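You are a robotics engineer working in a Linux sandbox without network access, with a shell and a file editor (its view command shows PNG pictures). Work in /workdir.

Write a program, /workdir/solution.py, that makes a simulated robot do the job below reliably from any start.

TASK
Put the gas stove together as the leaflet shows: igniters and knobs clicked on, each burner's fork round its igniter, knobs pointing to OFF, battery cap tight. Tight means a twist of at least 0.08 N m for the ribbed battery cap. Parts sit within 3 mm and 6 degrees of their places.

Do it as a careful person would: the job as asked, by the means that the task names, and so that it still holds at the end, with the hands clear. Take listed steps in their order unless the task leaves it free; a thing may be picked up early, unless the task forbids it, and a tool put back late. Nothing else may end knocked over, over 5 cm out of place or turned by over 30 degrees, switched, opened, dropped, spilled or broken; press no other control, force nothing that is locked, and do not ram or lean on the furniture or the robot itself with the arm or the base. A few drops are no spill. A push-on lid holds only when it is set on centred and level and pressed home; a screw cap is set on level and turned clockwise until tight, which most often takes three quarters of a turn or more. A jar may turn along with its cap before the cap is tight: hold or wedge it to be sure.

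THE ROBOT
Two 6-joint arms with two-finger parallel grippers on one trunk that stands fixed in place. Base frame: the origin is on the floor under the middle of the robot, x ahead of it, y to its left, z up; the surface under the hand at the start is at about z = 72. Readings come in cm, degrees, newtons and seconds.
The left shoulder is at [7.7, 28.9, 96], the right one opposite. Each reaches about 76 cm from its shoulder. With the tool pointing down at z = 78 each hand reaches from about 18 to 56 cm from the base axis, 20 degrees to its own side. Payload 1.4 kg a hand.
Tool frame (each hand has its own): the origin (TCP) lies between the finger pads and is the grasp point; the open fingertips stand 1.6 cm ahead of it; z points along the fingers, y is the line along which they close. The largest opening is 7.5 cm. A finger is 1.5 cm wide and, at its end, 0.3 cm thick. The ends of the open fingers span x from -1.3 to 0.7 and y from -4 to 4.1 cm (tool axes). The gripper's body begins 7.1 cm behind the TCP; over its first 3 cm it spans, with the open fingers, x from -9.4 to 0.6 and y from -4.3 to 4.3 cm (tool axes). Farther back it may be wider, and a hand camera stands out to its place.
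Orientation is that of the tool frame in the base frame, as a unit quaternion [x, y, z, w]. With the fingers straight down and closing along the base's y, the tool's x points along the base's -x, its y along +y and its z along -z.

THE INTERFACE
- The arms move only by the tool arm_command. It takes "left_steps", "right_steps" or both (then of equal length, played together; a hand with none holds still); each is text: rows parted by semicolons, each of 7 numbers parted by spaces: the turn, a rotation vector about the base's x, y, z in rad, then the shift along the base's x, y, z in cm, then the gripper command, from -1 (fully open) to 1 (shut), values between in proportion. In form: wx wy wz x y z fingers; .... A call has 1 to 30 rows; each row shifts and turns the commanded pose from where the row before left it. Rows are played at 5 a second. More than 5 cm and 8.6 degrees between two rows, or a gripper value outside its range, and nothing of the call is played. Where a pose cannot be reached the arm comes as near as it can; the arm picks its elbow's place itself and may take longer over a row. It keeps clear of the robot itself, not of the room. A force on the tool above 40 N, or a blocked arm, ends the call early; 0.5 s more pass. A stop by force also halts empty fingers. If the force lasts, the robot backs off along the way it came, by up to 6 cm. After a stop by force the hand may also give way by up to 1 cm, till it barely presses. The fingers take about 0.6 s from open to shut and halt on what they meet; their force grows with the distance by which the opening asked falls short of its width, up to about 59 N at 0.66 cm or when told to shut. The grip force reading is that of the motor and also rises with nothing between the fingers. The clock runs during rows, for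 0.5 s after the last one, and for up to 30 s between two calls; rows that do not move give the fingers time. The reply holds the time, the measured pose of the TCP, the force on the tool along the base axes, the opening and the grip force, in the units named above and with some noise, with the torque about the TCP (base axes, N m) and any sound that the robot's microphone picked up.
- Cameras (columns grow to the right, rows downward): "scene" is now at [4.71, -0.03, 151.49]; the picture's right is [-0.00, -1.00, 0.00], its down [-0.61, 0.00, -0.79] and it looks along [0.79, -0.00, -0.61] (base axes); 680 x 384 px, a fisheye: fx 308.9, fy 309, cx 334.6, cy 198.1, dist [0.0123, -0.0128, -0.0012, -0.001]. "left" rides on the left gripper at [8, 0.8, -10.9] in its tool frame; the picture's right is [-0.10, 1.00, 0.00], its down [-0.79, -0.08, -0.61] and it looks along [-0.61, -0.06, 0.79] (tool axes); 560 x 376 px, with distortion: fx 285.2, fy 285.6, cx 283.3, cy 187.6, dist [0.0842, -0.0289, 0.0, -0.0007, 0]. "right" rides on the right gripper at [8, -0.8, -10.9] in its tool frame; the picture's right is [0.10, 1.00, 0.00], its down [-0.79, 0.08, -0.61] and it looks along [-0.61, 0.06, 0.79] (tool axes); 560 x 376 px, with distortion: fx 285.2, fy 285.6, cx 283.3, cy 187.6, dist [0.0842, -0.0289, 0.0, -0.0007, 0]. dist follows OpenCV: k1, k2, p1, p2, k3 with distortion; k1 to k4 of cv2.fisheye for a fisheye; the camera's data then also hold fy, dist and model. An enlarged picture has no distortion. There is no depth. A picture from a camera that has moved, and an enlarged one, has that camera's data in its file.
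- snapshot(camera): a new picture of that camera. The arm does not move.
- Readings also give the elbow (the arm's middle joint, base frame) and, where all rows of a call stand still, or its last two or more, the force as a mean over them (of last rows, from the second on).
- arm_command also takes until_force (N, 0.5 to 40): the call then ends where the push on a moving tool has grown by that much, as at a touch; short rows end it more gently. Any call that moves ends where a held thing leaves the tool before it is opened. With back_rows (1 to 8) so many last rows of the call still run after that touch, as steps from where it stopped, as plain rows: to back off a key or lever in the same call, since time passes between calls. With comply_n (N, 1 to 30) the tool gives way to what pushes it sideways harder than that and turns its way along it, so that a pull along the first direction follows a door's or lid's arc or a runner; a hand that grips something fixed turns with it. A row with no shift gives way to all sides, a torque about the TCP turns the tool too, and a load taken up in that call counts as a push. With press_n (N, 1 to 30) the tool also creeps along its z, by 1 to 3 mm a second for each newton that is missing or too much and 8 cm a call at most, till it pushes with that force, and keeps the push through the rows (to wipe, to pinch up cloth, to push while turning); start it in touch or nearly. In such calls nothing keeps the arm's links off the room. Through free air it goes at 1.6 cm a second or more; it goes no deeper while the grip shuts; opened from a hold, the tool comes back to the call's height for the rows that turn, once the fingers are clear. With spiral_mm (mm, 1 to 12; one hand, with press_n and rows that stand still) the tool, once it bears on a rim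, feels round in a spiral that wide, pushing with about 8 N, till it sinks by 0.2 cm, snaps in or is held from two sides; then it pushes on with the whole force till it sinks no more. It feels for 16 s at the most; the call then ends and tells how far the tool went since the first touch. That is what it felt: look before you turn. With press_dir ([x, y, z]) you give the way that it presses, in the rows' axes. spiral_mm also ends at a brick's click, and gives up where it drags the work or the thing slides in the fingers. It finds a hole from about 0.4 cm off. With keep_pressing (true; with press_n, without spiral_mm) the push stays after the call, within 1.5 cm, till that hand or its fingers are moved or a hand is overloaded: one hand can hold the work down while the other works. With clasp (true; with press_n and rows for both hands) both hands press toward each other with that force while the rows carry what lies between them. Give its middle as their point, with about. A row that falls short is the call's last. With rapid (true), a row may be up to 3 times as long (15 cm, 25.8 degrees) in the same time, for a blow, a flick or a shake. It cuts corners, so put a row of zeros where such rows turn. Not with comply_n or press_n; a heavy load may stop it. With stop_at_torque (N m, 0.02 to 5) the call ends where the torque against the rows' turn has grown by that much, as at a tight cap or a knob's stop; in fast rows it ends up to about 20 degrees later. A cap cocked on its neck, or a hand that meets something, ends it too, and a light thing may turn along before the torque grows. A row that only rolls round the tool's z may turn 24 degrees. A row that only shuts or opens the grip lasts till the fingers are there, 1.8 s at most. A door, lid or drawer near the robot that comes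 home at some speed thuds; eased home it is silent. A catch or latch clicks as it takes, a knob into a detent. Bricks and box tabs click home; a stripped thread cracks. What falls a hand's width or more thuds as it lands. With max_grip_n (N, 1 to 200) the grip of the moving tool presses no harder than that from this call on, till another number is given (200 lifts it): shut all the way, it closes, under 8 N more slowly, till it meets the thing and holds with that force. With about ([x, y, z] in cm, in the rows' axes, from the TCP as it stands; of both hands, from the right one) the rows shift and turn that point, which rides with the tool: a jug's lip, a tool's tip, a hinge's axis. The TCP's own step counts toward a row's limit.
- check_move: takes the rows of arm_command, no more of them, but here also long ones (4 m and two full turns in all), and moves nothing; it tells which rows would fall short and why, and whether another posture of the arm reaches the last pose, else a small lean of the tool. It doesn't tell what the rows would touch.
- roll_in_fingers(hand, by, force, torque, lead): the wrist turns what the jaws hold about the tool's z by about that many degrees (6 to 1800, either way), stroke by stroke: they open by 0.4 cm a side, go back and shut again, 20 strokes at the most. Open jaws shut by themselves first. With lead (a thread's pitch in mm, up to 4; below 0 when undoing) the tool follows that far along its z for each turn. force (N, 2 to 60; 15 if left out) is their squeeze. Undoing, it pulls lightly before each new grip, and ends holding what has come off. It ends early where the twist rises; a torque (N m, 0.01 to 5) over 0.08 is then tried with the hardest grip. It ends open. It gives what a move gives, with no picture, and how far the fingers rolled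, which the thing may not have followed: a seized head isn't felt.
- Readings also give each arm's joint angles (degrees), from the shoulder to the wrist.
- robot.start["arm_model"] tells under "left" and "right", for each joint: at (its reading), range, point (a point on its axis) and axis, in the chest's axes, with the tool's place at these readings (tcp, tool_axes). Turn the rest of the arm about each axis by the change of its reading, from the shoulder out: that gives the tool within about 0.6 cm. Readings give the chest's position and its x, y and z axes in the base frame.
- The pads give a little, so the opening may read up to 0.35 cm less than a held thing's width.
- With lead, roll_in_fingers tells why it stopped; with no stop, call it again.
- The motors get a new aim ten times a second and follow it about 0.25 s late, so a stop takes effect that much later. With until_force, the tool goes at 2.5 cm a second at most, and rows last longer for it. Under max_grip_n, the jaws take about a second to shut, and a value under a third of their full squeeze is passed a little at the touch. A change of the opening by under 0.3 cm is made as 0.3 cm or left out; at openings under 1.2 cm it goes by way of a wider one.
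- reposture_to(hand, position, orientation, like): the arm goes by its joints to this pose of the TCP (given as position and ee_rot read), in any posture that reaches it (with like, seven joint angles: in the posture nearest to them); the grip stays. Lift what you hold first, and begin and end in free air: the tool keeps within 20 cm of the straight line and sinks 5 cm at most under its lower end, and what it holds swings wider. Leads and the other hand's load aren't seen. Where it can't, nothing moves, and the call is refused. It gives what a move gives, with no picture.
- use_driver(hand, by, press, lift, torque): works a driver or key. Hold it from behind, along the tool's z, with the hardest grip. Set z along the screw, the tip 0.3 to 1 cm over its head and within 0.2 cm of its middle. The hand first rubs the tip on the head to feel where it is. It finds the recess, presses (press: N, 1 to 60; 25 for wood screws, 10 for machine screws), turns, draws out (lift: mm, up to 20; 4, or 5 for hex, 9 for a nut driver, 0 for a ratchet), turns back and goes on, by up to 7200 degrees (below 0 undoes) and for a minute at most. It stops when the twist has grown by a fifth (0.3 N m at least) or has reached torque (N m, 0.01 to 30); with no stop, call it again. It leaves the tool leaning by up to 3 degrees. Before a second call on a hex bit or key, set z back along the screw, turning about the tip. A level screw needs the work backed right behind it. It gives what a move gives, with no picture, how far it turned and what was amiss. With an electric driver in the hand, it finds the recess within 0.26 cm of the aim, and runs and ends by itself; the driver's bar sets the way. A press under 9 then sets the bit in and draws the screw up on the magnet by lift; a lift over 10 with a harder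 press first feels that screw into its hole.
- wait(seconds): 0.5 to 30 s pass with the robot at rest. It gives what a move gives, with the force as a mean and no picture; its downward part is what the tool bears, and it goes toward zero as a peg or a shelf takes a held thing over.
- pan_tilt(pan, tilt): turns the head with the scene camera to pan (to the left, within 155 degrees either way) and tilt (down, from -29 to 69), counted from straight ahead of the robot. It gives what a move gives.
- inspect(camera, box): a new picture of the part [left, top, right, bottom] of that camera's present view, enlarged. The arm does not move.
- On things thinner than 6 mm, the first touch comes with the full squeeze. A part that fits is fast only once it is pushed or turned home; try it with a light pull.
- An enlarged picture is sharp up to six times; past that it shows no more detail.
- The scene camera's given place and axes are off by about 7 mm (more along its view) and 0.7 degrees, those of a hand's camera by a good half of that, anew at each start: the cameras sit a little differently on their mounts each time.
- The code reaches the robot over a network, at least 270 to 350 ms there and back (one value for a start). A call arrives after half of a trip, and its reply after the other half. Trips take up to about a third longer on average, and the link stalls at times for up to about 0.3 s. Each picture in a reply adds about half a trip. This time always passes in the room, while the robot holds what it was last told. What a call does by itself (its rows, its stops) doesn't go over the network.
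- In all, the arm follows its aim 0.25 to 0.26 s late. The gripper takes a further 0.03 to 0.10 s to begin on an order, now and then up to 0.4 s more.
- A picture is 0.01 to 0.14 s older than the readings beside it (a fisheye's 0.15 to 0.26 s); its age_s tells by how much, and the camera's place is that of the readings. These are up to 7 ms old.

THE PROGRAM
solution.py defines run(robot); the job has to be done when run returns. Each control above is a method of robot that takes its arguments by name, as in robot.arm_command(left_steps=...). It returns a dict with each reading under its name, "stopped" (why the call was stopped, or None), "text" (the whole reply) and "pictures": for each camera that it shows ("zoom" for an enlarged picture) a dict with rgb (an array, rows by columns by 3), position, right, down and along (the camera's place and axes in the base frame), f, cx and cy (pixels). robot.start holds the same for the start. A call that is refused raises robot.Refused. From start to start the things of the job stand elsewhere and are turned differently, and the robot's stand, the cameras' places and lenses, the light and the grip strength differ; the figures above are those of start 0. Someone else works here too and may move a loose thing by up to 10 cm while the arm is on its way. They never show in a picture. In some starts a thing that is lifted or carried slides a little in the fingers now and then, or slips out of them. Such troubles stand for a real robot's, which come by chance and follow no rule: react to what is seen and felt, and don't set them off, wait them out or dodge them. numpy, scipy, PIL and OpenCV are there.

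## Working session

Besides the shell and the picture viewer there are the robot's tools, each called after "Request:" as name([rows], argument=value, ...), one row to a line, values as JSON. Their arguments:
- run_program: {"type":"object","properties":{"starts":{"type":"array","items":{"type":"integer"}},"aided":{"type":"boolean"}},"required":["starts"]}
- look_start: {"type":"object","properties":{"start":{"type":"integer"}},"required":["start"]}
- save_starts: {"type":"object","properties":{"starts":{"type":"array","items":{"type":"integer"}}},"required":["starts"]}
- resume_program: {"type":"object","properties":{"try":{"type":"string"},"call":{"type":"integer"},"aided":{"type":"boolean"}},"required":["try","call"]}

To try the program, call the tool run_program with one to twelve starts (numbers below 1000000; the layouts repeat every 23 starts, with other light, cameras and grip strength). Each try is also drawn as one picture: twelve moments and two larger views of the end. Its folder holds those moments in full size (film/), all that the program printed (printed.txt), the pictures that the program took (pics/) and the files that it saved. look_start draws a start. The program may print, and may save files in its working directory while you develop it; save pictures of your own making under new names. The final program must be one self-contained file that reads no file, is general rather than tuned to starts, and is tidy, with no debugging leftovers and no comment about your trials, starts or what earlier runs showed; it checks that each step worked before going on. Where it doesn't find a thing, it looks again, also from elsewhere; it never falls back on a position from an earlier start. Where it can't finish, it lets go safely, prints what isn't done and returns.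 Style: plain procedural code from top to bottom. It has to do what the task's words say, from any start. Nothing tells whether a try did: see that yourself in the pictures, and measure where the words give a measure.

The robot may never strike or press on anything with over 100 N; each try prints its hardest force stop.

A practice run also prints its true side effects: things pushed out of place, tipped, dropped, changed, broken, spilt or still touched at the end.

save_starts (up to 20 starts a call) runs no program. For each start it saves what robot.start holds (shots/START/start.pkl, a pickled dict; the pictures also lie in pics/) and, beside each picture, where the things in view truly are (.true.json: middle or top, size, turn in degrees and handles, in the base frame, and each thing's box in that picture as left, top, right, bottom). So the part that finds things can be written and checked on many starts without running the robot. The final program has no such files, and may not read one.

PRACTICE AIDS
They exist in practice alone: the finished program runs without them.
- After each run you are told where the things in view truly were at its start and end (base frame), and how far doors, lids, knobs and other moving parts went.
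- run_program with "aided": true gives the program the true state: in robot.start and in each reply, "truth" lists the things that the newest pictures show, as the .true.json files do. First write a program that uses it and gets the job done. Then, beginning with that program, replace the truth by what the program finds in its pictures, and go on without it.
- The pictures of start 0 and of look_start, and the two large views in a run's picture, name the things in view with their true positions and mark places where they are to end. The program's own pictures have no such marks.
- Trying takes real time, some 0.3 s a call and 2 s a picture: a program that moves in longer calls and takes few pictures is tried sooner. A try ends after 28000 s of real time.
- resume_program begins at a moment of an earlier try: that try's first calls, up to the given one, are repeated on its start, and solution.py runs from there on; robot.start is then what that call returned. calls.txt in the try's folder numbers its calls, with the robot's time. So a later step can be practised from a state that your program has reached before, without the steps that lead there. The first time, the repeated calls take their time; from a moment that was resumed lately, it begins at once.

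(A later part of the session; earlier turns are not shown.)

```bash
cd /workdir; ls; wc -l src/*; ls dev; ls runs 2>/dev/null | tail -5
```

```text
dev
pics
runs
shots
solution.py
src
start0
   72 src/a_base.py
   88 src/b_shape.py
  150 src/c_parts.py
  137 src/d_vision.py
  134 src/e_find.py
  226 src/f_arm.py
  114 src/g_see.py
   82 src/h_plan.py
  101 src/i_handle.py
   44 src/z_run.py
 1148 total
ba.py
build.py
calls.py
crop.py
e1.py
e2.py
e3.py
e4.py
e5.py
e6.py
e7.py
e8.py
ed.py
explib.py
fingfit.py
harness.py
kin.py
kin0.py
lib.py
makers.py
mk.sh
mont.py
r1.py
r2.py
r3.py
show.py
stove_ba.py
t1.py
t10.py
t11.py
t2.py
t3.py
t4.py
t5.py
t6.py
t7.py
t7b.py
t8.py
t9.py
vis0.py
012_start0
013_start0
014_start0
015_start0
016_start0
```

```bash
cd /workdir; cat src/a_base* src/b_shape* src/c_parts*
```

```text
"""Assemble the gas stove in the order of its leaflet. Lengths are in cm and angles in degrees."""
import cv2
import numpy as np
from scipy.spatial.transform import Rotation

UP = np.array([0., 0., 1.])
TABLE = 72.
SIDE = {'left': 1, 'right': -1}


class Setback(Exception):
    """A step did not go as it should."""


# ---------------------------------------------------------------- frames

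def turn(vector):
    return Rotation.from_rotvec(np.radians(vector)).as_matrix()


def turn_of(R):
    return np.degrees(Rotation.from_matrix(R).as_rotvec())


def frame(position=(0, 0, 0), R=np.eye(3)):
    T = np.eye(4)
    T[:3, :3], T[:3, 3] = R, position
    return T


def upright(position, yaw=0.):
    return frame(position, turn(UP * yaw))


def inverse(T):
    return frame(-T[:3, :3].T @ T[:3, 3], T[:3, :3].T)


def apply(T, points):
    return np.asarray(points, float) @ T[:3, :3].T + T[:3, 3]


def twist(x, pivot=np.zeros(3)):
    """The motion that turns by x[:3] about the pivot and shifts by x[3:]."""
    R = turn(x[:3])
    return frame(pivot - R @ pivot + x[3:], R)


def twist_of(T, pivot=np.zeros(3)):
    return np.r_[turn_of(T[:3, :3]), apply(T, pivot) - pivot]


def yaw_of(T):
    return np.degrees(np.arctan2(T[1, 0], T[0, 0]))


def lean_of(T):
    return np.degrees(np.arccos(np.clip(T[2, 2], -1, 1)))


def wrap(angle, period=360):
    return (angle + period / 2) % period - period / 2


def length(vector):
    return np.linalg.norm(vector, axis=-1)


def spread(*deviations):
    return np.diag(np.square(np.array(deviations, float)))


# ---------------------------------------------------------------- shapes

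GRAIN = .02


def raster(polygon):
    """A polygon as a bitmap, slightly shrunk so that its own edges never hide behind it."""
    polygon = np.array(polygon, float)
    corner = polygon.min(0) - .2
    cells = np.round((polygon - corner) / GRAIN).astype(np.int32)
    bitmap = np.zeros(cells.max(0)[::-1] + 10, np.uint8)
    cv2.fillPoly(bitmap, [cells], 1)
    return corner, cv2.erode(bitmap, np.ones((5, 5))) > 0


def make_shape(colour, radius, height, profile=None, plates=(), rings=(), walls=(), lines=(), period=0, axes=((0, 0),)):
    """profile: (r, z) polygon turned about each of the axes; plates: ((a, z) polygon, half thickness, yaw, offset).
    rings (x, y, r, z, side), walls (x, y, r, z0, z1) and lines (start, end, side) are the edges that pictures show.
    A side of 1 or -1 keeps an edge only where it faces toward or away from the eye. Of a black shape
    only the outline shows, and its painted lines, whose side is None."""
    step = np.clip(radius / 14, .12, .5)
    points, tangents, sides = [], [], []
    for x, y, r, z, side in rings:
        a = np.linspace(0, 2 * np.pi, max(20, int(2 * np.pi * r / step)), endpoint=False)
        points.append(np.c_[x + r * np.cos(a), y + r * np.sin(a), z + 0 * a])
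        tangents.append(np.c_[-np.sin(a), np.cos(a), 0 * a])
        sides += [side] * len(a)
    for start, end, side in lines:
        along = np.subtract(end, start)
        count = max(2, int(length(along) / step))
        points.append(start + np.outer((np.arange(count) + .5) / count, along))
        tangents.append(np.tile(along / length(along), (count, 1)))
        sides += [side] * count
    return dict(colour=colour, radius=radius, height=height, period=period, walls=walls, axes=axes,
                points=np.vstack(points), tangents=np.vstack(tangents),
                sides=np.array([side or 0 for side in sides]), painted=np.array([side is None for side in sides]),
                profile=profile and raster(profile),
                plates=[(raster(polygon), half, turn(UP * yaw), offset) for polygon, half, yaw, offset in plates])


def lookup(bitmap, a, z):
    corner, cells = bitmap
    return cells[np.clip(((z - corner[1]) / GRAIN + .5).astype(int), 0, cells.shape[0] - 1),
                 np.clip(((a - corner[0]) / GRAIN + .5).astype(int), 0, cells.shape[1] - 1)]


def inside(shape, points):
    hit = (points[..., 2] > 0) & (points[..., 2] < shape['height']) & (length(points[..., :2]) < shape['radius'] + 2)
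    near = points[hit]
    solid = np.zeros(len(near), bool)
    for axis in shape['axes'] if shape['profile'] else ():
        solid |= lookup(shape['profile'], length(near[:, :2] - axis), near[:, 2])
    for bitmap, half, R, offset in shape['plates']:
        local = near @ R
        solid |= (np.abs(local[:, 1] - offset) < half - .04) & lookup(bitmap, local[:, 0], local[:, 2])
    hit[hit] = solid
    return hit


def blocked(shape, points, eye, sense=1):
    """Whether the shape lies between the points and the eye (sense 1) or behind the points (sense -1)."""
    rays = eye - points
    rays *= sense / length(rays)[:, None]
    steps = np.r_[np.arange(.12, 2, .1), np.arange(2, 17, .25)]
    return inside(shape, points[:, None] + steps[:, None] * rays[:, None]).any(1)


def edges(shape, eye):
    """Points and tangents of the edges that an eye sees, in the shape's frame."""
    away = (eye - shape['points'])[:, :2]
    facing = np.sum(np.cross(shape['tangents'], UP)[:, :2] * away, 1) / length(away)
    keep = (shape['sides'] == 0) | (shape['sides'] * facing > .15)
    points, tangents = [shape['points'][keep]], [shape['tangents'][keep]]
    for x, y, r, z0, z1 in shape['walls']:
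        away = eye[:2] - (x, y)
        z = np.linspace(z0, z1, max(2, int((z1 - z0) / .12)) + 2)[1:-1]
        for sense in (1, -1):
            a = np.arctan2(away[1], away[0]) + sense * np.arccos(min(1, r / length(away)))
            points.append(np.c_[x + r * np.cos(a) + 0 * z, y + r * np.sin(a) + 0 * z, z])
            tangents.append(np.tile(UP, (len(z), 1)))
    points, tangents = np.vstack(points), np.vstack(tangents)
    seen = ~blocked(shape, points, eye)
    if shape['colour'] == 'black':
        painted = np.r_[shape['painted'][keep], np.zeros(len(points) - keep.sum(), bool)]
        seen &= painted | ~blocked(shape, points, eye, -1)
    return points[seen], tangents[seen]


def centred(*items):
    return [(0, 0, *item) for item in items]


def box(a0, a1, z0, z1):
    return [(a0, z0), (a1, z0), (a1, z1), (a0, z1)]


def path(corners, side=0):
    return [(start, end, side) for start, end in zip(corners, corners[1:])]


def plate_edges(outline, half, yaw):
    lines = [line for y in (half, -half) for line in path([(a, y, z) for a, z in outline])]
    lines += [((a, -half, z), (a, half, z), 0) for a, z in outline[1:-1]]
    return [(turn(UP * yaw) @ start, turn(UP * yaw) @ end, side) for start, end, side in lines]


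# The stove's frame: x to its right, y to its back, the origin on the table under its middle.
TOP, BURNER_X, BURNER_Y, PANEL_Y, FOOT = 6., 10., 3.72, -8.088, 5.55
IGNITER_Y = {-1: BURNER_Y - 3.76, 1: BURNER_Y - 3.165}


def stove_shape():
    rings = [(0, PANEL_Y, 1.035, TOP, 1), (0, PANEL_Y, 1.035, TOP + .74, -1)]
    walls = [(0, PANEL_Y, 1.035, TOP + .1, TOP + .64)]
    for side in (-1, 1):
        x, y = side * BURNER_X, BURNER_Y
        rings += [(x, y, 5.966, TOP, 0), (x, y, 5.966, 3, -1), (x, y, 1.613, 4.955, 0), (x, y, .955, 4.805, 0),
                  (x, IGNITER_Y[side], .807, 4.565, 0), (x, IGNITER_Y[side], .34, 4.465, 0),
                  (x, PANEL_Y, 1.455, TOP + .71, -1)]
        walls.append((x, PANEL_Y, .3, TOP + .9, TOP + 1.7))
        for foot in [(x + a, y + b, .778) for a in (-FOOT, FOOT) for b in (-FOOT, FOOT)]:
            rings += [(*foot, TOP, 1), (*foot, TOP + .455, -1)]
            walls.append((*foot, TOP + .05, TOP + .4))
    rim = path([(20.39, -12, 5.9), (20.39, 12, 5.9)], -1) + path([(19, 13, 5.9), (-19, 13, 5.9)], -1)
    rim += path([(-20.39, 12, 5.9), (-20.39, -12, 5.9)], -1)
    well = [(0, 0), (9.2, 0), (9.2, TOP), (5.97, TOP), (5.97, 3), (1.61, 3), (1.61, 4.95), (1.1, 4.95), (1.1, 3), (0, 3)]
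    return make_shape('light', 23, TOP, well, [(box(-20.4, 20.4, 0, TOP), 5, 0, -8)], rings, walls, rim, 360,
                      ((-BURNER_X, BURNER_Y), (BURNER_X, BURNER_Y)))


def head_shape(r):
    fork = [line for side in (1, -1) for line in path(
        [(side * .62, .1 - r, 2.3), (side * .62, -1.37 - r, 2.3), (side * 1.08, -1.37 - r, 2.3), (side * 1.08, .3 - r, 2.3)])]
    profile = [(.95, 0), (1.5, 0), (1.5, 1.3), (r, 1.3), (r, 2.3), (r - .75, 2.3), (r - .75, 2.6), (r - .95, 2.8),
               (r - 1.15, 2.8), (r - 1.15, 2.3), (.95, 2.3)]
    return make_shape('light', r, 2.8, profile, [(box(r - .3, r + 1.37, 1.3, 2.3), .23, -90, y) for y in (.85, -.85)],
                      centred((r, 2.3, 0), (r - 1.16, 2.8, 0), (.94, 2.3, 0)), lines=fork, period=360)


def flame_ring_shape(r):
    return make_shape('brass', r, 1.3, box(r - .635, r, 0, 1.3), walls=centred((r, 0, 1.3)),
                      rings=centred((r - .02, 1.3, 0), (r - .635, 1.2, 1), (r, 0, 1), (r - .635, 0, -1)))


def cap_shape(r):
    return make_shape('black', r, 1.5, [(0, 0), (r - .9, 0), (r - .9, .5), (r, .5), (r, 1.25), (0, 1.5)],
                      rings=centred((r, 1.25, 0), (r, .5, 0)), walls=centred((r, .5, 1.25)))


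def knob_shape():
    fin = [(-1.59, .92), (-1.59, 2.6), (1.59, 2.6), (1.59, .92)]
    pointer = path([(.17, -1.5, 2.61), (.17, -.14, 2.61), (-.17, -.14, 2.61), (-.17, -1.5, 2.61)], None)
    pointer += [((x, -1.62, 1.2), (x, -1.62, 2.45), None) for x in (.17, -.17)]
    return make_shape('black', 1.785, 2.6, box(0, 1.785, 0, .92), [(box(-1.59, 1.59, .5, 2.6), .45, 90, 0)],
                      centred((1.785, 0, 0), (1.785, .92, 0)), centred((1.785, 0, .92)),
                      plate_edges(fin, .45, 90) + pointer, 360)


def support_shape():
    prong = [(8.24, 2.38), (8.24, 4.9), (2.22, 4.9), (2.22, 4.07), (7.21, 4.07), (7.21, 2.38)]
    yaws = (45, 135, 225, 315)
    plates = [(outline, half, yaw, 0) for yaw in yaws for outline, half in ((prong, .284), (box(7.52, 8.18, 0, 2), .33))]
    return make_shape('black', 8.27, 4.9, box(7.37, 8.274, 1.75, 2.38), plates,
                      centred(*[(r, z, 0) for r in (7.37, 8.274) for z in (1.75, 2.38)]),
                      [(x, y, .39, .3, 1.75) for x in (-FOOT, FOOT) for y in (-FOOT, FOOT)],
                      [line for yaw in yaws for line in plate_edges(prong, .284, yaw)], 90)


def fingers_shape(opening):
    outline = [(-4.32, .167, -2.54), (-.84, 0, 1.48), (.47, 0, 1.56), (.47, .29, 1.56), (.47, .77, -1.1), (.47, 1.59, -3.04)]
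    return make_shape('light', 1, 0, lines=[line for side in (1, -1) for line in
                                            path([(x, side * (opening / 2 + y), z) for x, y, z in outline])])


RACK_CORNERS = [(-12, -2), (12, -2), (12, 2), (-12, 2), (-12, -2)]
SHAPES = {
    'stove': stove_shape(),
    'rack': make_shape('brass', 11, 1.8, plates=[(box(-12, 12, 0, 1.8), 2, 0, 0)], period=180,
                       lines=path([(*c, 1.8) for c in RACK_CORNERS]) + path([(*c, 0) for c in RACK_CORNERS], 1)),
    'igniter': make_shape('light', .5, 4.8, [(0, 0), (.3, 0), (.3, 1.15), (.5, 1.15), (.5, 3.9), (.3, 4.3), (.1, 4.3),
                                             (.1, 4.8), (0, 4.8)],
                          rings=centred((.25, 0, 1), (.5, 1.15, 1), (.29, 4.31, 0), (.1, 4.8, -1)),
                          walls=centred((.3, .15, 1.15), (.5, 1.15, 3.9), (.1, 4.35, 4.8))),
    'mixer tube': make_shape('brass', .9, 4, box(.66, .9, 0, 4), walls=centred((.9, .1, 3.9)),
                             rings=centred((.88, 3.97, -1), (.66, 4, 0), (.9, .1, 1))),
    'battery': make_shape('brass', .7, 5, box(0, .7, 0, 4.85), walls=centred((.7, 0, 4.85)),
                          rings=centred((.7, 4.85, 0), (.7, 3.2, 1), (.7, 0, 1))),
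    'drip ring': make_shape('light', 6.8, 1.8, [(4.56, 0), (4.9, 0), (6.8, 1.5), (6.8, 1.8), (5.67, 1.4), (4.56, .3)],
                            rings=centred((6.79, 1.8, 0), (5.67, 1.4, -1), (4.56, .3, 0))),
    'large burner head': head_shape(2.893), 'small burner head': head_shape(2.293),
    'large flame ring': flame_ring_shape(2.835), 'small flame ring': flame_ring_shape(2.235),
    'large burner cap': cap_shape(2.925), 'small burner cap': cap_shape(2.325),
    'bezel': make_shape('light', 2.3, .8, box(1.535, 2.28, 0, .8), rings=centred((2.24, .8, 0), (1.535, .8, 0))),
    'knob': knob_shape(),
    'battery cap': make_shape('black', 1.45, 2.6, [(0, 0), (1.45, 0), (1.45, 2.35), (1.27, 2.6), (0, 2.6)],
                              rings=centred((1.45, 0, 0), (1.45, 2.35, 0), (1.27, 2.6, 0)), walls=centred((1.45, 0, 2.35))),
    'pan support': support_shape(),
}
ON_TABLE = ['rack', 'battery cap', *2 * ['drip ring', 'bezel', 'knob', 'pan support'],
            *[size + part for size in ('large ', 'small ') for part in ('burner head', 'flame ring', 'burner cap')]]
IN_RACK = [('mixer tube', -10, .6), ('igniter', -5, 1), ('battery', 0, .6), ('igniter', 5, 1), ('mixer tube', 10, .6)]
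# Convex pieces of a finger: x, z, and how far its inner and outer faces lie from the jaw's plane.
FINGER_PIECES = [[(-.86, 1.5, 0, .32), (.48, 1.58, 0, .32), (.48, -1.1, 0, .8), (-4.4, -2.5, .1, 1.9), (.48, -3, 0, 1.65)],
                 [(-4.4, -2.5, .1, 1.9), (.48, -3, 0, 1.65), (-9.9, -4, 0, 2.9), (-9.9, -8, 0, 2.9), (.6, -8, 0, 2.6)],
                 [(x, z, -4, .6) for x in (-9.4, .6) for z in (-6.3, -9)]]


def handling(width, tip, mouth, hover, weight=.3, grip=25, push=0, aim=.07):
    """How a part is handled. tip: the fingertips' height over its bottom; mouth: how high over its seat it begins to
    engage; hover: how high it must be to clear what it goes over; push: the force for a click; aim: the miss allowed."""
    return dict(width=width, tip=tip, mouth=mouth, hover=hover, weight=weight, grip=grip, push=push, aim=aim)


HANDLING = {
    'igniter': handling(1., 1.7, .8, 3., .05, 45, 24, .05),
    'mixer tube': handling(1.8, 2.3, 1.95, 3.6, .15),
    'drip ring': handling(2.6, .05, .6, 4.8, .4, aim=.15),
    'large burner head': handling(5.79, 1.1, 2.1, 3.6, .8), 'small burner head': handling(4.59, 1.1, 2.1, 3.6, .5),
    'large flame ring': handling(5.67, .3, .5, 2.4, .7), 'small flame ring': handling(4.47, .3, .5, 2.4, .5),
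    'large burner cap': handling(5.85, .3, .5, 2., .7, aim=.1), 'small burner cap': handling(4.65, .3, .5, 2., .5, aim=.1),
    'bezel': handling(4.56, .08, .75, 2.7, .1),
    'battery': handling(1.4, 3.4, 4., 5.3, .25),
    'knob': handling(.9, 1.05, 1.2, 2.5, .15, 45, 24),
    'battery cap': handling(2.9, 1., .7, 2.6, .1, 45),
    'pan support': handling(.57, 3.4, .45, 3., 2.5, 55, aim=.1),
}


def seat_of(kind, side):
    """Where a part belongs in the stove's frame, on its left (side -1) or right (side 1)."""
    x = side * BURNER_X
    places = {'igniter': (x, IGNITER_Y[side], 3.8), 'tube': (x, BURNER_Y, 3.), 'drip ring': (x, BURNER_Y, 4.6),
              'head': (x, BURNER_Y, 4.96), 'flame ring': (x, BURNER_Y, 7.26), 'burner cap': (x, BURNER_Y, 8.06),
              'bezel': (x, PANEL_Y, TOP), 'knob': (x, PANEL_Y, 6.8), 'battery': (0, PANEL_Y, 2.7),
              'battery cap': (0, PANEL_Y, TOP), 'support': (x, BURNER_Y, TOP)}
    return next(frame(place) for name, place in places.items() if kind.endswith(name))
```

```bash
cd /workdir; cat src/d_vision* src/e_find*
```

```text
# ---------------------------------------------------------------- pictures

def read_picture(data):
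    R = Rotation.from_matrix(np.column_stack([data['right'], data['down'], data['along']])).as_matrix()
    rgb = np.asarray(data['rgb'], np.float32)
    return dict(pose=frame(data['position'], R), focus=np.array([data['f'], data.get('fy', data['f'])]),
                middle=np.array([data['cx'], data['cy']]), dist=data.get('dist'), model=data.get('model'),
                rgb=cv2.GaussianBlur(rgb, (0, 0), .8), size=np.array(rgb.shape[1::-1]),
                raw=np.asarray(data['rgb'], np.uint8),  # dev
                hidden=np.zeros(rgb.shape[:2], np.uint8))


def lens(picture, points):
    """Pixels of points given in the camera's frame."""
    xy = points[..., :2] / np.maximum(points[..., 2:], 1e-2)
    r2, k = np.sum(xy * xy, -1, keepdims=True), picture['dist']
    if picture['model'] == 'fisheye':
        r = np.sqrt(r2) + 1e-9
        t2 = np.arctan(r) ** 2
        xy = xy * np.sqrt(t2) * (1 + t2 * (k[0] + t2 * (k[1] + t2 * (k[2] + t2 * k[3])))) / r
    elif picture['model'] == 'radial':
        r2, p = np.minimum(r2, 2.2), np.array([k[3], k[2]])
        xy = xy * (1 + r2 * (k[0] + r2 * (k[1] + r2 * k[4])) + 2 * np.clip(xy @ p, -.01, .01)[..., None]) + r2 * p
    return xy * picture['focus'] + picture['middle']


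def project(picture, points):
    return lens(picture, apply(inverse(picture['pose']), points))


def in_view(picture, pixels):
    cell = np.clip(pixels + .5, 0, picture['size'] - 1).astype(int)
    within = ((pixels > 3) & (pixels < picture['size'] - 4)).all(-1)
    return within & (picture['hidden'][cell[..., 1], cell[..., 0]] == 0)


def normals(picture, points, tangents):
    pixels = project(picture, points)
    along = project(picture, points + .01 * tangents) - pixels
    return pixels, along[:, ::-1] * (-1, 1) / (length(along)[:, None] + 1e-12)


def edge_maps(picture, blur):
    """How strongly each pixel lies on an edge, for eight directions of the edge's normal."""
    if 'edges' not in picture:
        gx, gy = (cv2.Sobel(picture['rgb'], cv2.CV_32F, *order) / 8 for order in ((1, 0), (0, 1)))
        xx, xy, yy = (gx * gx).sum(2), (gx * gy).sum(2), (gy * gy).sum(2)
        strength, angle = np.sqrt(xx + yy), np.arctan2(2 * xy, xx - yy) / 2
        strength = strength / (strength + 10)
        picture['edges'] = [np.where(picture['hidden'], .06, strength * np.cos(angle - k * np.pi / 8) ** 8)
                            .astype(np.float32) for k in range(8)]
    grow = np.ones((2 * int(blur / 2 + .5) + 1,) * 2)
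    return np.array([cv2.GaussianBlur(cv2.dilate(layer, grow), (0, 0), blur * .7) for layer in picture['edges']])


def find_edges(picture, pixels, across, reach):
    """Along each normal, the offset of the best edge within reach, and whether there is one."""
    offsets = np.arange(-reach - 1, reach + 1.01, .5)
    line = (pixels[:, None] + offsets[:, None] * across[:, None]).astype(np.float32)
    colours = cv2.remap(picture['rgb'], line[..., 0], line[..., 1], cv2.INTER_CUBIC, borderMode=cv2.BORDER_REPLICATE)
    slope = length(colours[:, 2:] - colours[:, :-2])
    before, here, after = slope[:, :-2], slope[:, 1:-1], slope[:, 2:]
    offsets = offsets[2:-2]
    merit = np.where((here > before) & (here >= after), here * np.exp(-.5 * (offsets / (.6 * reach)) ** 2), 0)
    best = np.arange(len(pixels)), merit.argmax(1)
    fine = .25 * (before - after)[best] / np.minimum((before - 2 * here + after)[best], -1e-6)
    return offsets[best[1]] + np.clip(fine, -.5, .5), (merit[best] > 2.5) & in_view(picture, pixels)


def visible_edges(picture, shape, T, others):
    eye = picture['pose'][:3, 3]
    points, tangents = edges(shape, apply(inverse(T), eye))
    points, tangents = apply(T, points), tangents @ T[:3, :3].T
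    seen = apply(inverse(picture['pose']), points)[:, 2] > 3
    for other, place in others:
        seen &= ~blocked(other, apply(inverse(place), points), apply(inverse(place), eye))
    return points[seen], tangents[seen]


def search_pose(picture, points, tangents, doubt, pivot):
    """The motion, drawn from the doubt and narrowed in rounds, that best lays the points on the picture's edges."""
    random = np.random.default_rng(0)
    pixels, across = normals(picture, points, tangents)
    keep = np.flatnonzero((np.abs(pixels - picture['size'] / 2) < picture['size'] * .6).all(1))
    if len(keep) < 12:
        return np.zeros(6)
    keep = random.permutation(keep)[:220]
    layer = np.round(np.arctan2(across[keep, 1], across[keep, 0]) / (np.pi / 8)).astype(int) % 8
    root, weight, view = np.linalg.cholesky(doubt).T, np.linalg.inv(doubt), inverse(picture['pose'])
    tries, blur, scale = random.normal(size=(2000, 6)) @ root * 1.2, None, .4
    tries[0] = 0
    while True:
        moved = (points[keep] - pivot) @ turn(tries[:, :3]).transpose(0, 2, 1) + (pivot + tries[:, None, 3:])
        where = lens(picture, apply(view, moved))
        blur = np.clip(np.median(length(where - pixels[keep])) / 5, 2.5, 12) if blur is None else blur * .6
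        cell = np.clip(where + .5, 0, picture['size'] - 1).astype(int)
        score = edge_maps(picture, blur)[layer, cell[..., 1], cell[..., 0]]
        score = np.where((np.abs(cell - where) < 1).all(-1), score, .06).mean(1)
        best = tries[np.argsort(.002 * np.sum(tries @ weight * tries, 1) - score)[:20]]
        if blur < 1.6:
            return best[0]
        tries = np.vstack([best, np.repeat(best, 45, 0) + random.normal(size=(900, 6)) @ root * scale])
        scale *= .5


def fit_pose(picture, shape, T, doubt, others=(), pivot=None, search=True):
    """Fit a shape's pose to the picture, from T with the given covariance of twists about the pivot.
    Gives the pose, the share of its edges that the picture confirms, and the doubt that is left."""
    pivot = apply(T, UP * shape['height'] / 2) if pivot is None else pivot
    x, start = np.zeros(6), T
    if search:
        x = search_pose(picture, *visible_edges(picture, shape, T, others), doubt, pivot)
    zoom = np.clip(picture['focus'][0] / 600, 1, 1.6)
    # Blur and shading shift an outline slightly, so its size tells the distance only roughly.
    depth = np.r_[0, 0, 0, pivot - picture['pose'][:3, 3]] * .025 / max(shape['radius'], shape['height'] / 2)
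    for reach in np.array([5, 3.5, 2.5, 2.5]) * zoom:
        T = twist(x, pivot) @ start
        if reach > 3 * zoom:
            points, tangents = visible_edges(picture, shape, T, others)
            points, tangents = apply(start @ inverse(T), points), tangents @ T[:3, :3] @ start[:3, :3].T
        if len(points) < 12:
            return start, 0., doubt
        pixels, across = normals(picture, apply(twist(x, pivot), points), tangents @ turn(x[:3]).T)
        offsets, found = find_edges(picture, pixels, across, reach)
        goal = pixels + offsets[:, None] * across
        for _ in range(3):
            misses = [np.sum((project(picture, apply(twist(x + dx, pivot), points)) - goal) * across, 1)[found]
                      for dx in np.vstack([np.zeros(6), 1e-3 * np.eye(6)])]
            slopes = (np.array(misses[1:]) - misses[0]) / 1e-3
            trust = 1 / (1 + (misses[0] / (.25 * reach)) ** 2) / zoom ** 2
            information = slopes * trust @ slopes.T
            evidence = information @ x - slopes @ (trust * misses[0])
            x = np.linalg.solve(information + np.linalg.inv(doubt + np.outer(depth, depth)), evidence)
    share = np.sum(np.abs(misses[0]) < .8 * zoom) / max(in_view(picture, pixels).sum(), 25)
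    x = doubt @ np.linalg.solve(doubt + np.outer(depth, depth), x)
    information = np.linalg.solve(np.eye(6) + information @ np.outer(depth, depth), information)
    return twist(x, pivot) @ start, share, np.linalg.inv(information + np.linalg.inv(doubt))
# ---------------------------------------------------------------- finding things

def colours(picture):
    """Masks of the table, and of light, black and brass things, judged against the table's own colour."""
    if 'colours' not in picture:
        rgb = picture['rgb'] + 2
        green = (rgb[..., 1] > 1.1 * rgb[..., 0]) & (rgb[..., 1] > 1.05 * rgb[..., 2])
        red, light, blue = np.log(rgb / np.median(rgb[green] if green.any() else rgb[0], 0)).transpose(2, 0, 1)
        black, tinted = light < -.8, red - light > .11
        brass = tinted & (blue - red < -.55)
        picture['colours'] = dict(table=~black & ~tinted, black=black & ~brass, brass=brass, light=tinted & ~black & ~brass)
    return picture['colours']


def share_of(picture, colour, points):
    """The share of the points that show a colour; a point out of sight counts as a third."""
    pixels = project(picture, points)
    cell = np.clip(pixels + .5, 0, picture['size'] - 1).astype(int)
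    return np.where(in_view(picture, pixels), colours(picture)[colour][cell[..., 1], cell[..., 0]], .33).mean(-1)


def samples(shape):
    """Points that show a shape's colour from above, and points in the air around it."""
    if 'body' not in shape:
        reach = shape['radius'] + 1.4
        points = np.random.default_rng(0).uniform((-reach, -reach, 0), (reach, reach, shape['height']), (60000, 3))
        solid = inside(shape, points)
        upper = ~inside(shape, points + UP * .2) & (points[:, 2] > .4 * shape['height'])
        shape['body'] = points[solid & (upper | (shape['colour'] == 'black'))][:70]
        beside = [inside(shape, points + .7 * np.array([np.cos(a), np.sin(a), 0])) for a in np.arange(8) * np.pi / 4]
        shape['air'] = points[~solid & np.any(beside, 0)][:200]
    return shape['body'], shape['air']


def likeness(picture, kind, places, yaw):
    """From -1 to 1, how well the colours at these nearby places match a thing of this kind."""
    shape, R = SHAPES[kind], turn(UP * yaw)
    body, air = samples(shape)
    eye = (picture['pose'][:3, 3] - places.mean(0)) @ R
    air = air[~blocked(shape, air, eye) & ~blocked(shape, air, eye, -1)]
    return (share_of(picture, shape['colour'], places[:, None] + body @ R.T)
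            + share_of(picture, 'table', places[:, None] + air @ R.T) - 1)


def table_grid(middle, reach, step):
    x, y = np.meshgrid(np.arange(-reach, reach, step), np.arange(-reach, reach, step))
    return np.c_[middle[0] + x.ravel(), middle[1] + y.ravel(), np.full(x.size, TABLE)]


def hide(picture, points, margin):
    """Leave out the part of a picture that lies within these points' outline."""
    points = apply(inverse(picture['pose']), points)
    if (points[:, 2] > 1).sum() > 2:
        hull = cv2.convexHull(np.clip(lens(picture, points[points[:, 2] > 1]), -9000, 9000).astype(np.int32))
        cv2.fillPoly(picture['hidden'], [hull], 1)
        cv2.polylines(picture['hidden'], [hull], True, 1, 2 * margin)
        picture.pop('edges', None)


def pointer_contrast(picture, T):
    """How much brighter a knob's fin is on the side where its pointer should be."""
    line = np.array([(0, y, 2.6) for y in (-1.3, -.9, -.5, .5, .9, 1.3)])
    cell = np.clip(project(picture, apply(T, line)) + .5, 0, picture['size'] - 1).astype(int)
    brightness = picture['rgb'][cell[:, 1], cell[:, 0], 1]
    return np.log((brightness[:3].mean() + 5) / (brightness[3:].mean() + 5))


def refine(picture, kind, place, yaw):
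    """The merit and the pose of a thing that stands on the table near a place."""
    results = []
    for extra in range(0, 360, 180 if kind == 'knob' else 360):
        T, share, _ = fit_pose(picture, SHAPES[kind], upright(place, yaw + extra), spread(.2, .2, 15, .4, .4, .1))
        merit = share + likeness(picture, kind, T[None, :3, 3], yaw_of(T))[0]
        results.append((merit + (np.clip(pointer_contrast(picture, T) - 1.2, -1, .1) if kind == 'knob' else 0), T))
    return max(results, key=lambda result: result[0])


def sightings(picture, kind, grid, count):
    """Likely poses of things of a kind on the table, each with its merit."""
    shape, found = SHAPES[kind], []
    step = {'rack': 6, 'pan support': 15}.get(kind, 30)
    for yaw in np.arange(0, 180 if kind == 'knob' else shape['period'] or 1, step):
        body, air = (points @ turn(UP * yaw).T for points in samples(shape))
        places = grid[share_of(picture, shape['colour'], grid[:, None] + body[:3]) > .3]
        places = places[share_of(picture, shape['colour'], places[:, None] + body[:12]) > .5]
        places = places[share_of(picture, 'table', places[:, None] + air[:16]) > .2]
        cells = np.round(places[:, :2] / (.14 * (picture['pose'][2, 3] - TABLE))) @ (1, 1000)
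        for cell in np.unique(cells):
            near = places[cells == cell]
            found += [(merit, place, yaw) for merit, place in zip(likeness(picture, kind, near, yaw), near) if merit > .4]
    chosen = []
    for merit, place, yaw in sorted(found, key=lambda item: -item[0]):
        if len(chosen) < count and all(length(place - other[:3, 3]) > shape['radius'] + 1.5 for _, other in chosen):
            chosen.append(refine(picture, kind, place, yaw))
    return chosen


def find_things(pictures, wanted, grid):
    """Poses of the wanted kinds (a list, with repeats) among the grid's places. Big things are found first
    and then left out of the pictures, so that no piece of them passes for a small thing."""
    things, wanted = [], list(wanted)
    for least, most in ((4, 99), (2, 4), (0, 2)):
        kinds = {kind for kind in wanted if least < SHAPES[kind]['radius'] <= most}
        found = []
        for picture in pictures:
            places = grid[in_view(picture, project(picture, grid))]
            found += [(merit, kind, T) for kind in kinds
                      for merit, T in sightings(picture, kind, places, wanted.count(kind) + 1 + (most < 5))]
        for merit, kind, T in sorted(found, key=lambda item: -item[0]):
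            free = all(length(T[:3, 3] - thing['pose'][:3, 3]) > 2.5 for thing in things)
            note('sighting', kind, merit, T[:3, 3], yaw_of(T), free and kind in wanted, level=2)  # dev
            if merit > 1.1 and kind in wanted and free:
                wanted.remove(kind)
                things.append(dict(kind=kind, pose=T))
                for picture in pictures:
                    hide(picture, apply(T, SHAPES[kind]['points']), 1)
    return things


def find_stove(picture):
    """The stove's rough pose: a light top with two dark wells, and free table in front and at the sides."""
    top = [(x, y, TOP) for x in (-18.5, 0, 18.5) for y in (-11.5, -4, 3.7, 11.5)] + [(x, -4, TOP) for x in (-10, 10)]
    floor = [(x + a, BURNER_Y + b, 3) for x in (-10, 10) for a, b in ((-3, 1), (3, 1), (-2, 3.5), (2, 3.5))]
    around = [(x, y, TOP) for x in (-22.5, 22.5) for y in (-8, 0, 10)] + [(x, -14.5, 0) for x in (-18, -14, 14, 18)]
    grid, best = table_grid((50, 0), 80, 1.), (-1, None)
    grid = grid[share_of(picture, 'light', grid[:, None] + np.array(top)[5:7]) > .4]
    for yaw in range(-150, -29, 5):
        merit = sum(share_of(picture, colour, grid[:, None] + np.array(points) @ turn(UP * yaw).T)
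                    for colour, points in (('light', top), ('black', floor), ('table', around))) / 3
        if len(grid) and merit.max() > best[0]:
            best = merit.max(), upright(grid[merit > merit.max() - .01].mean(0), yaw)
    return best
```

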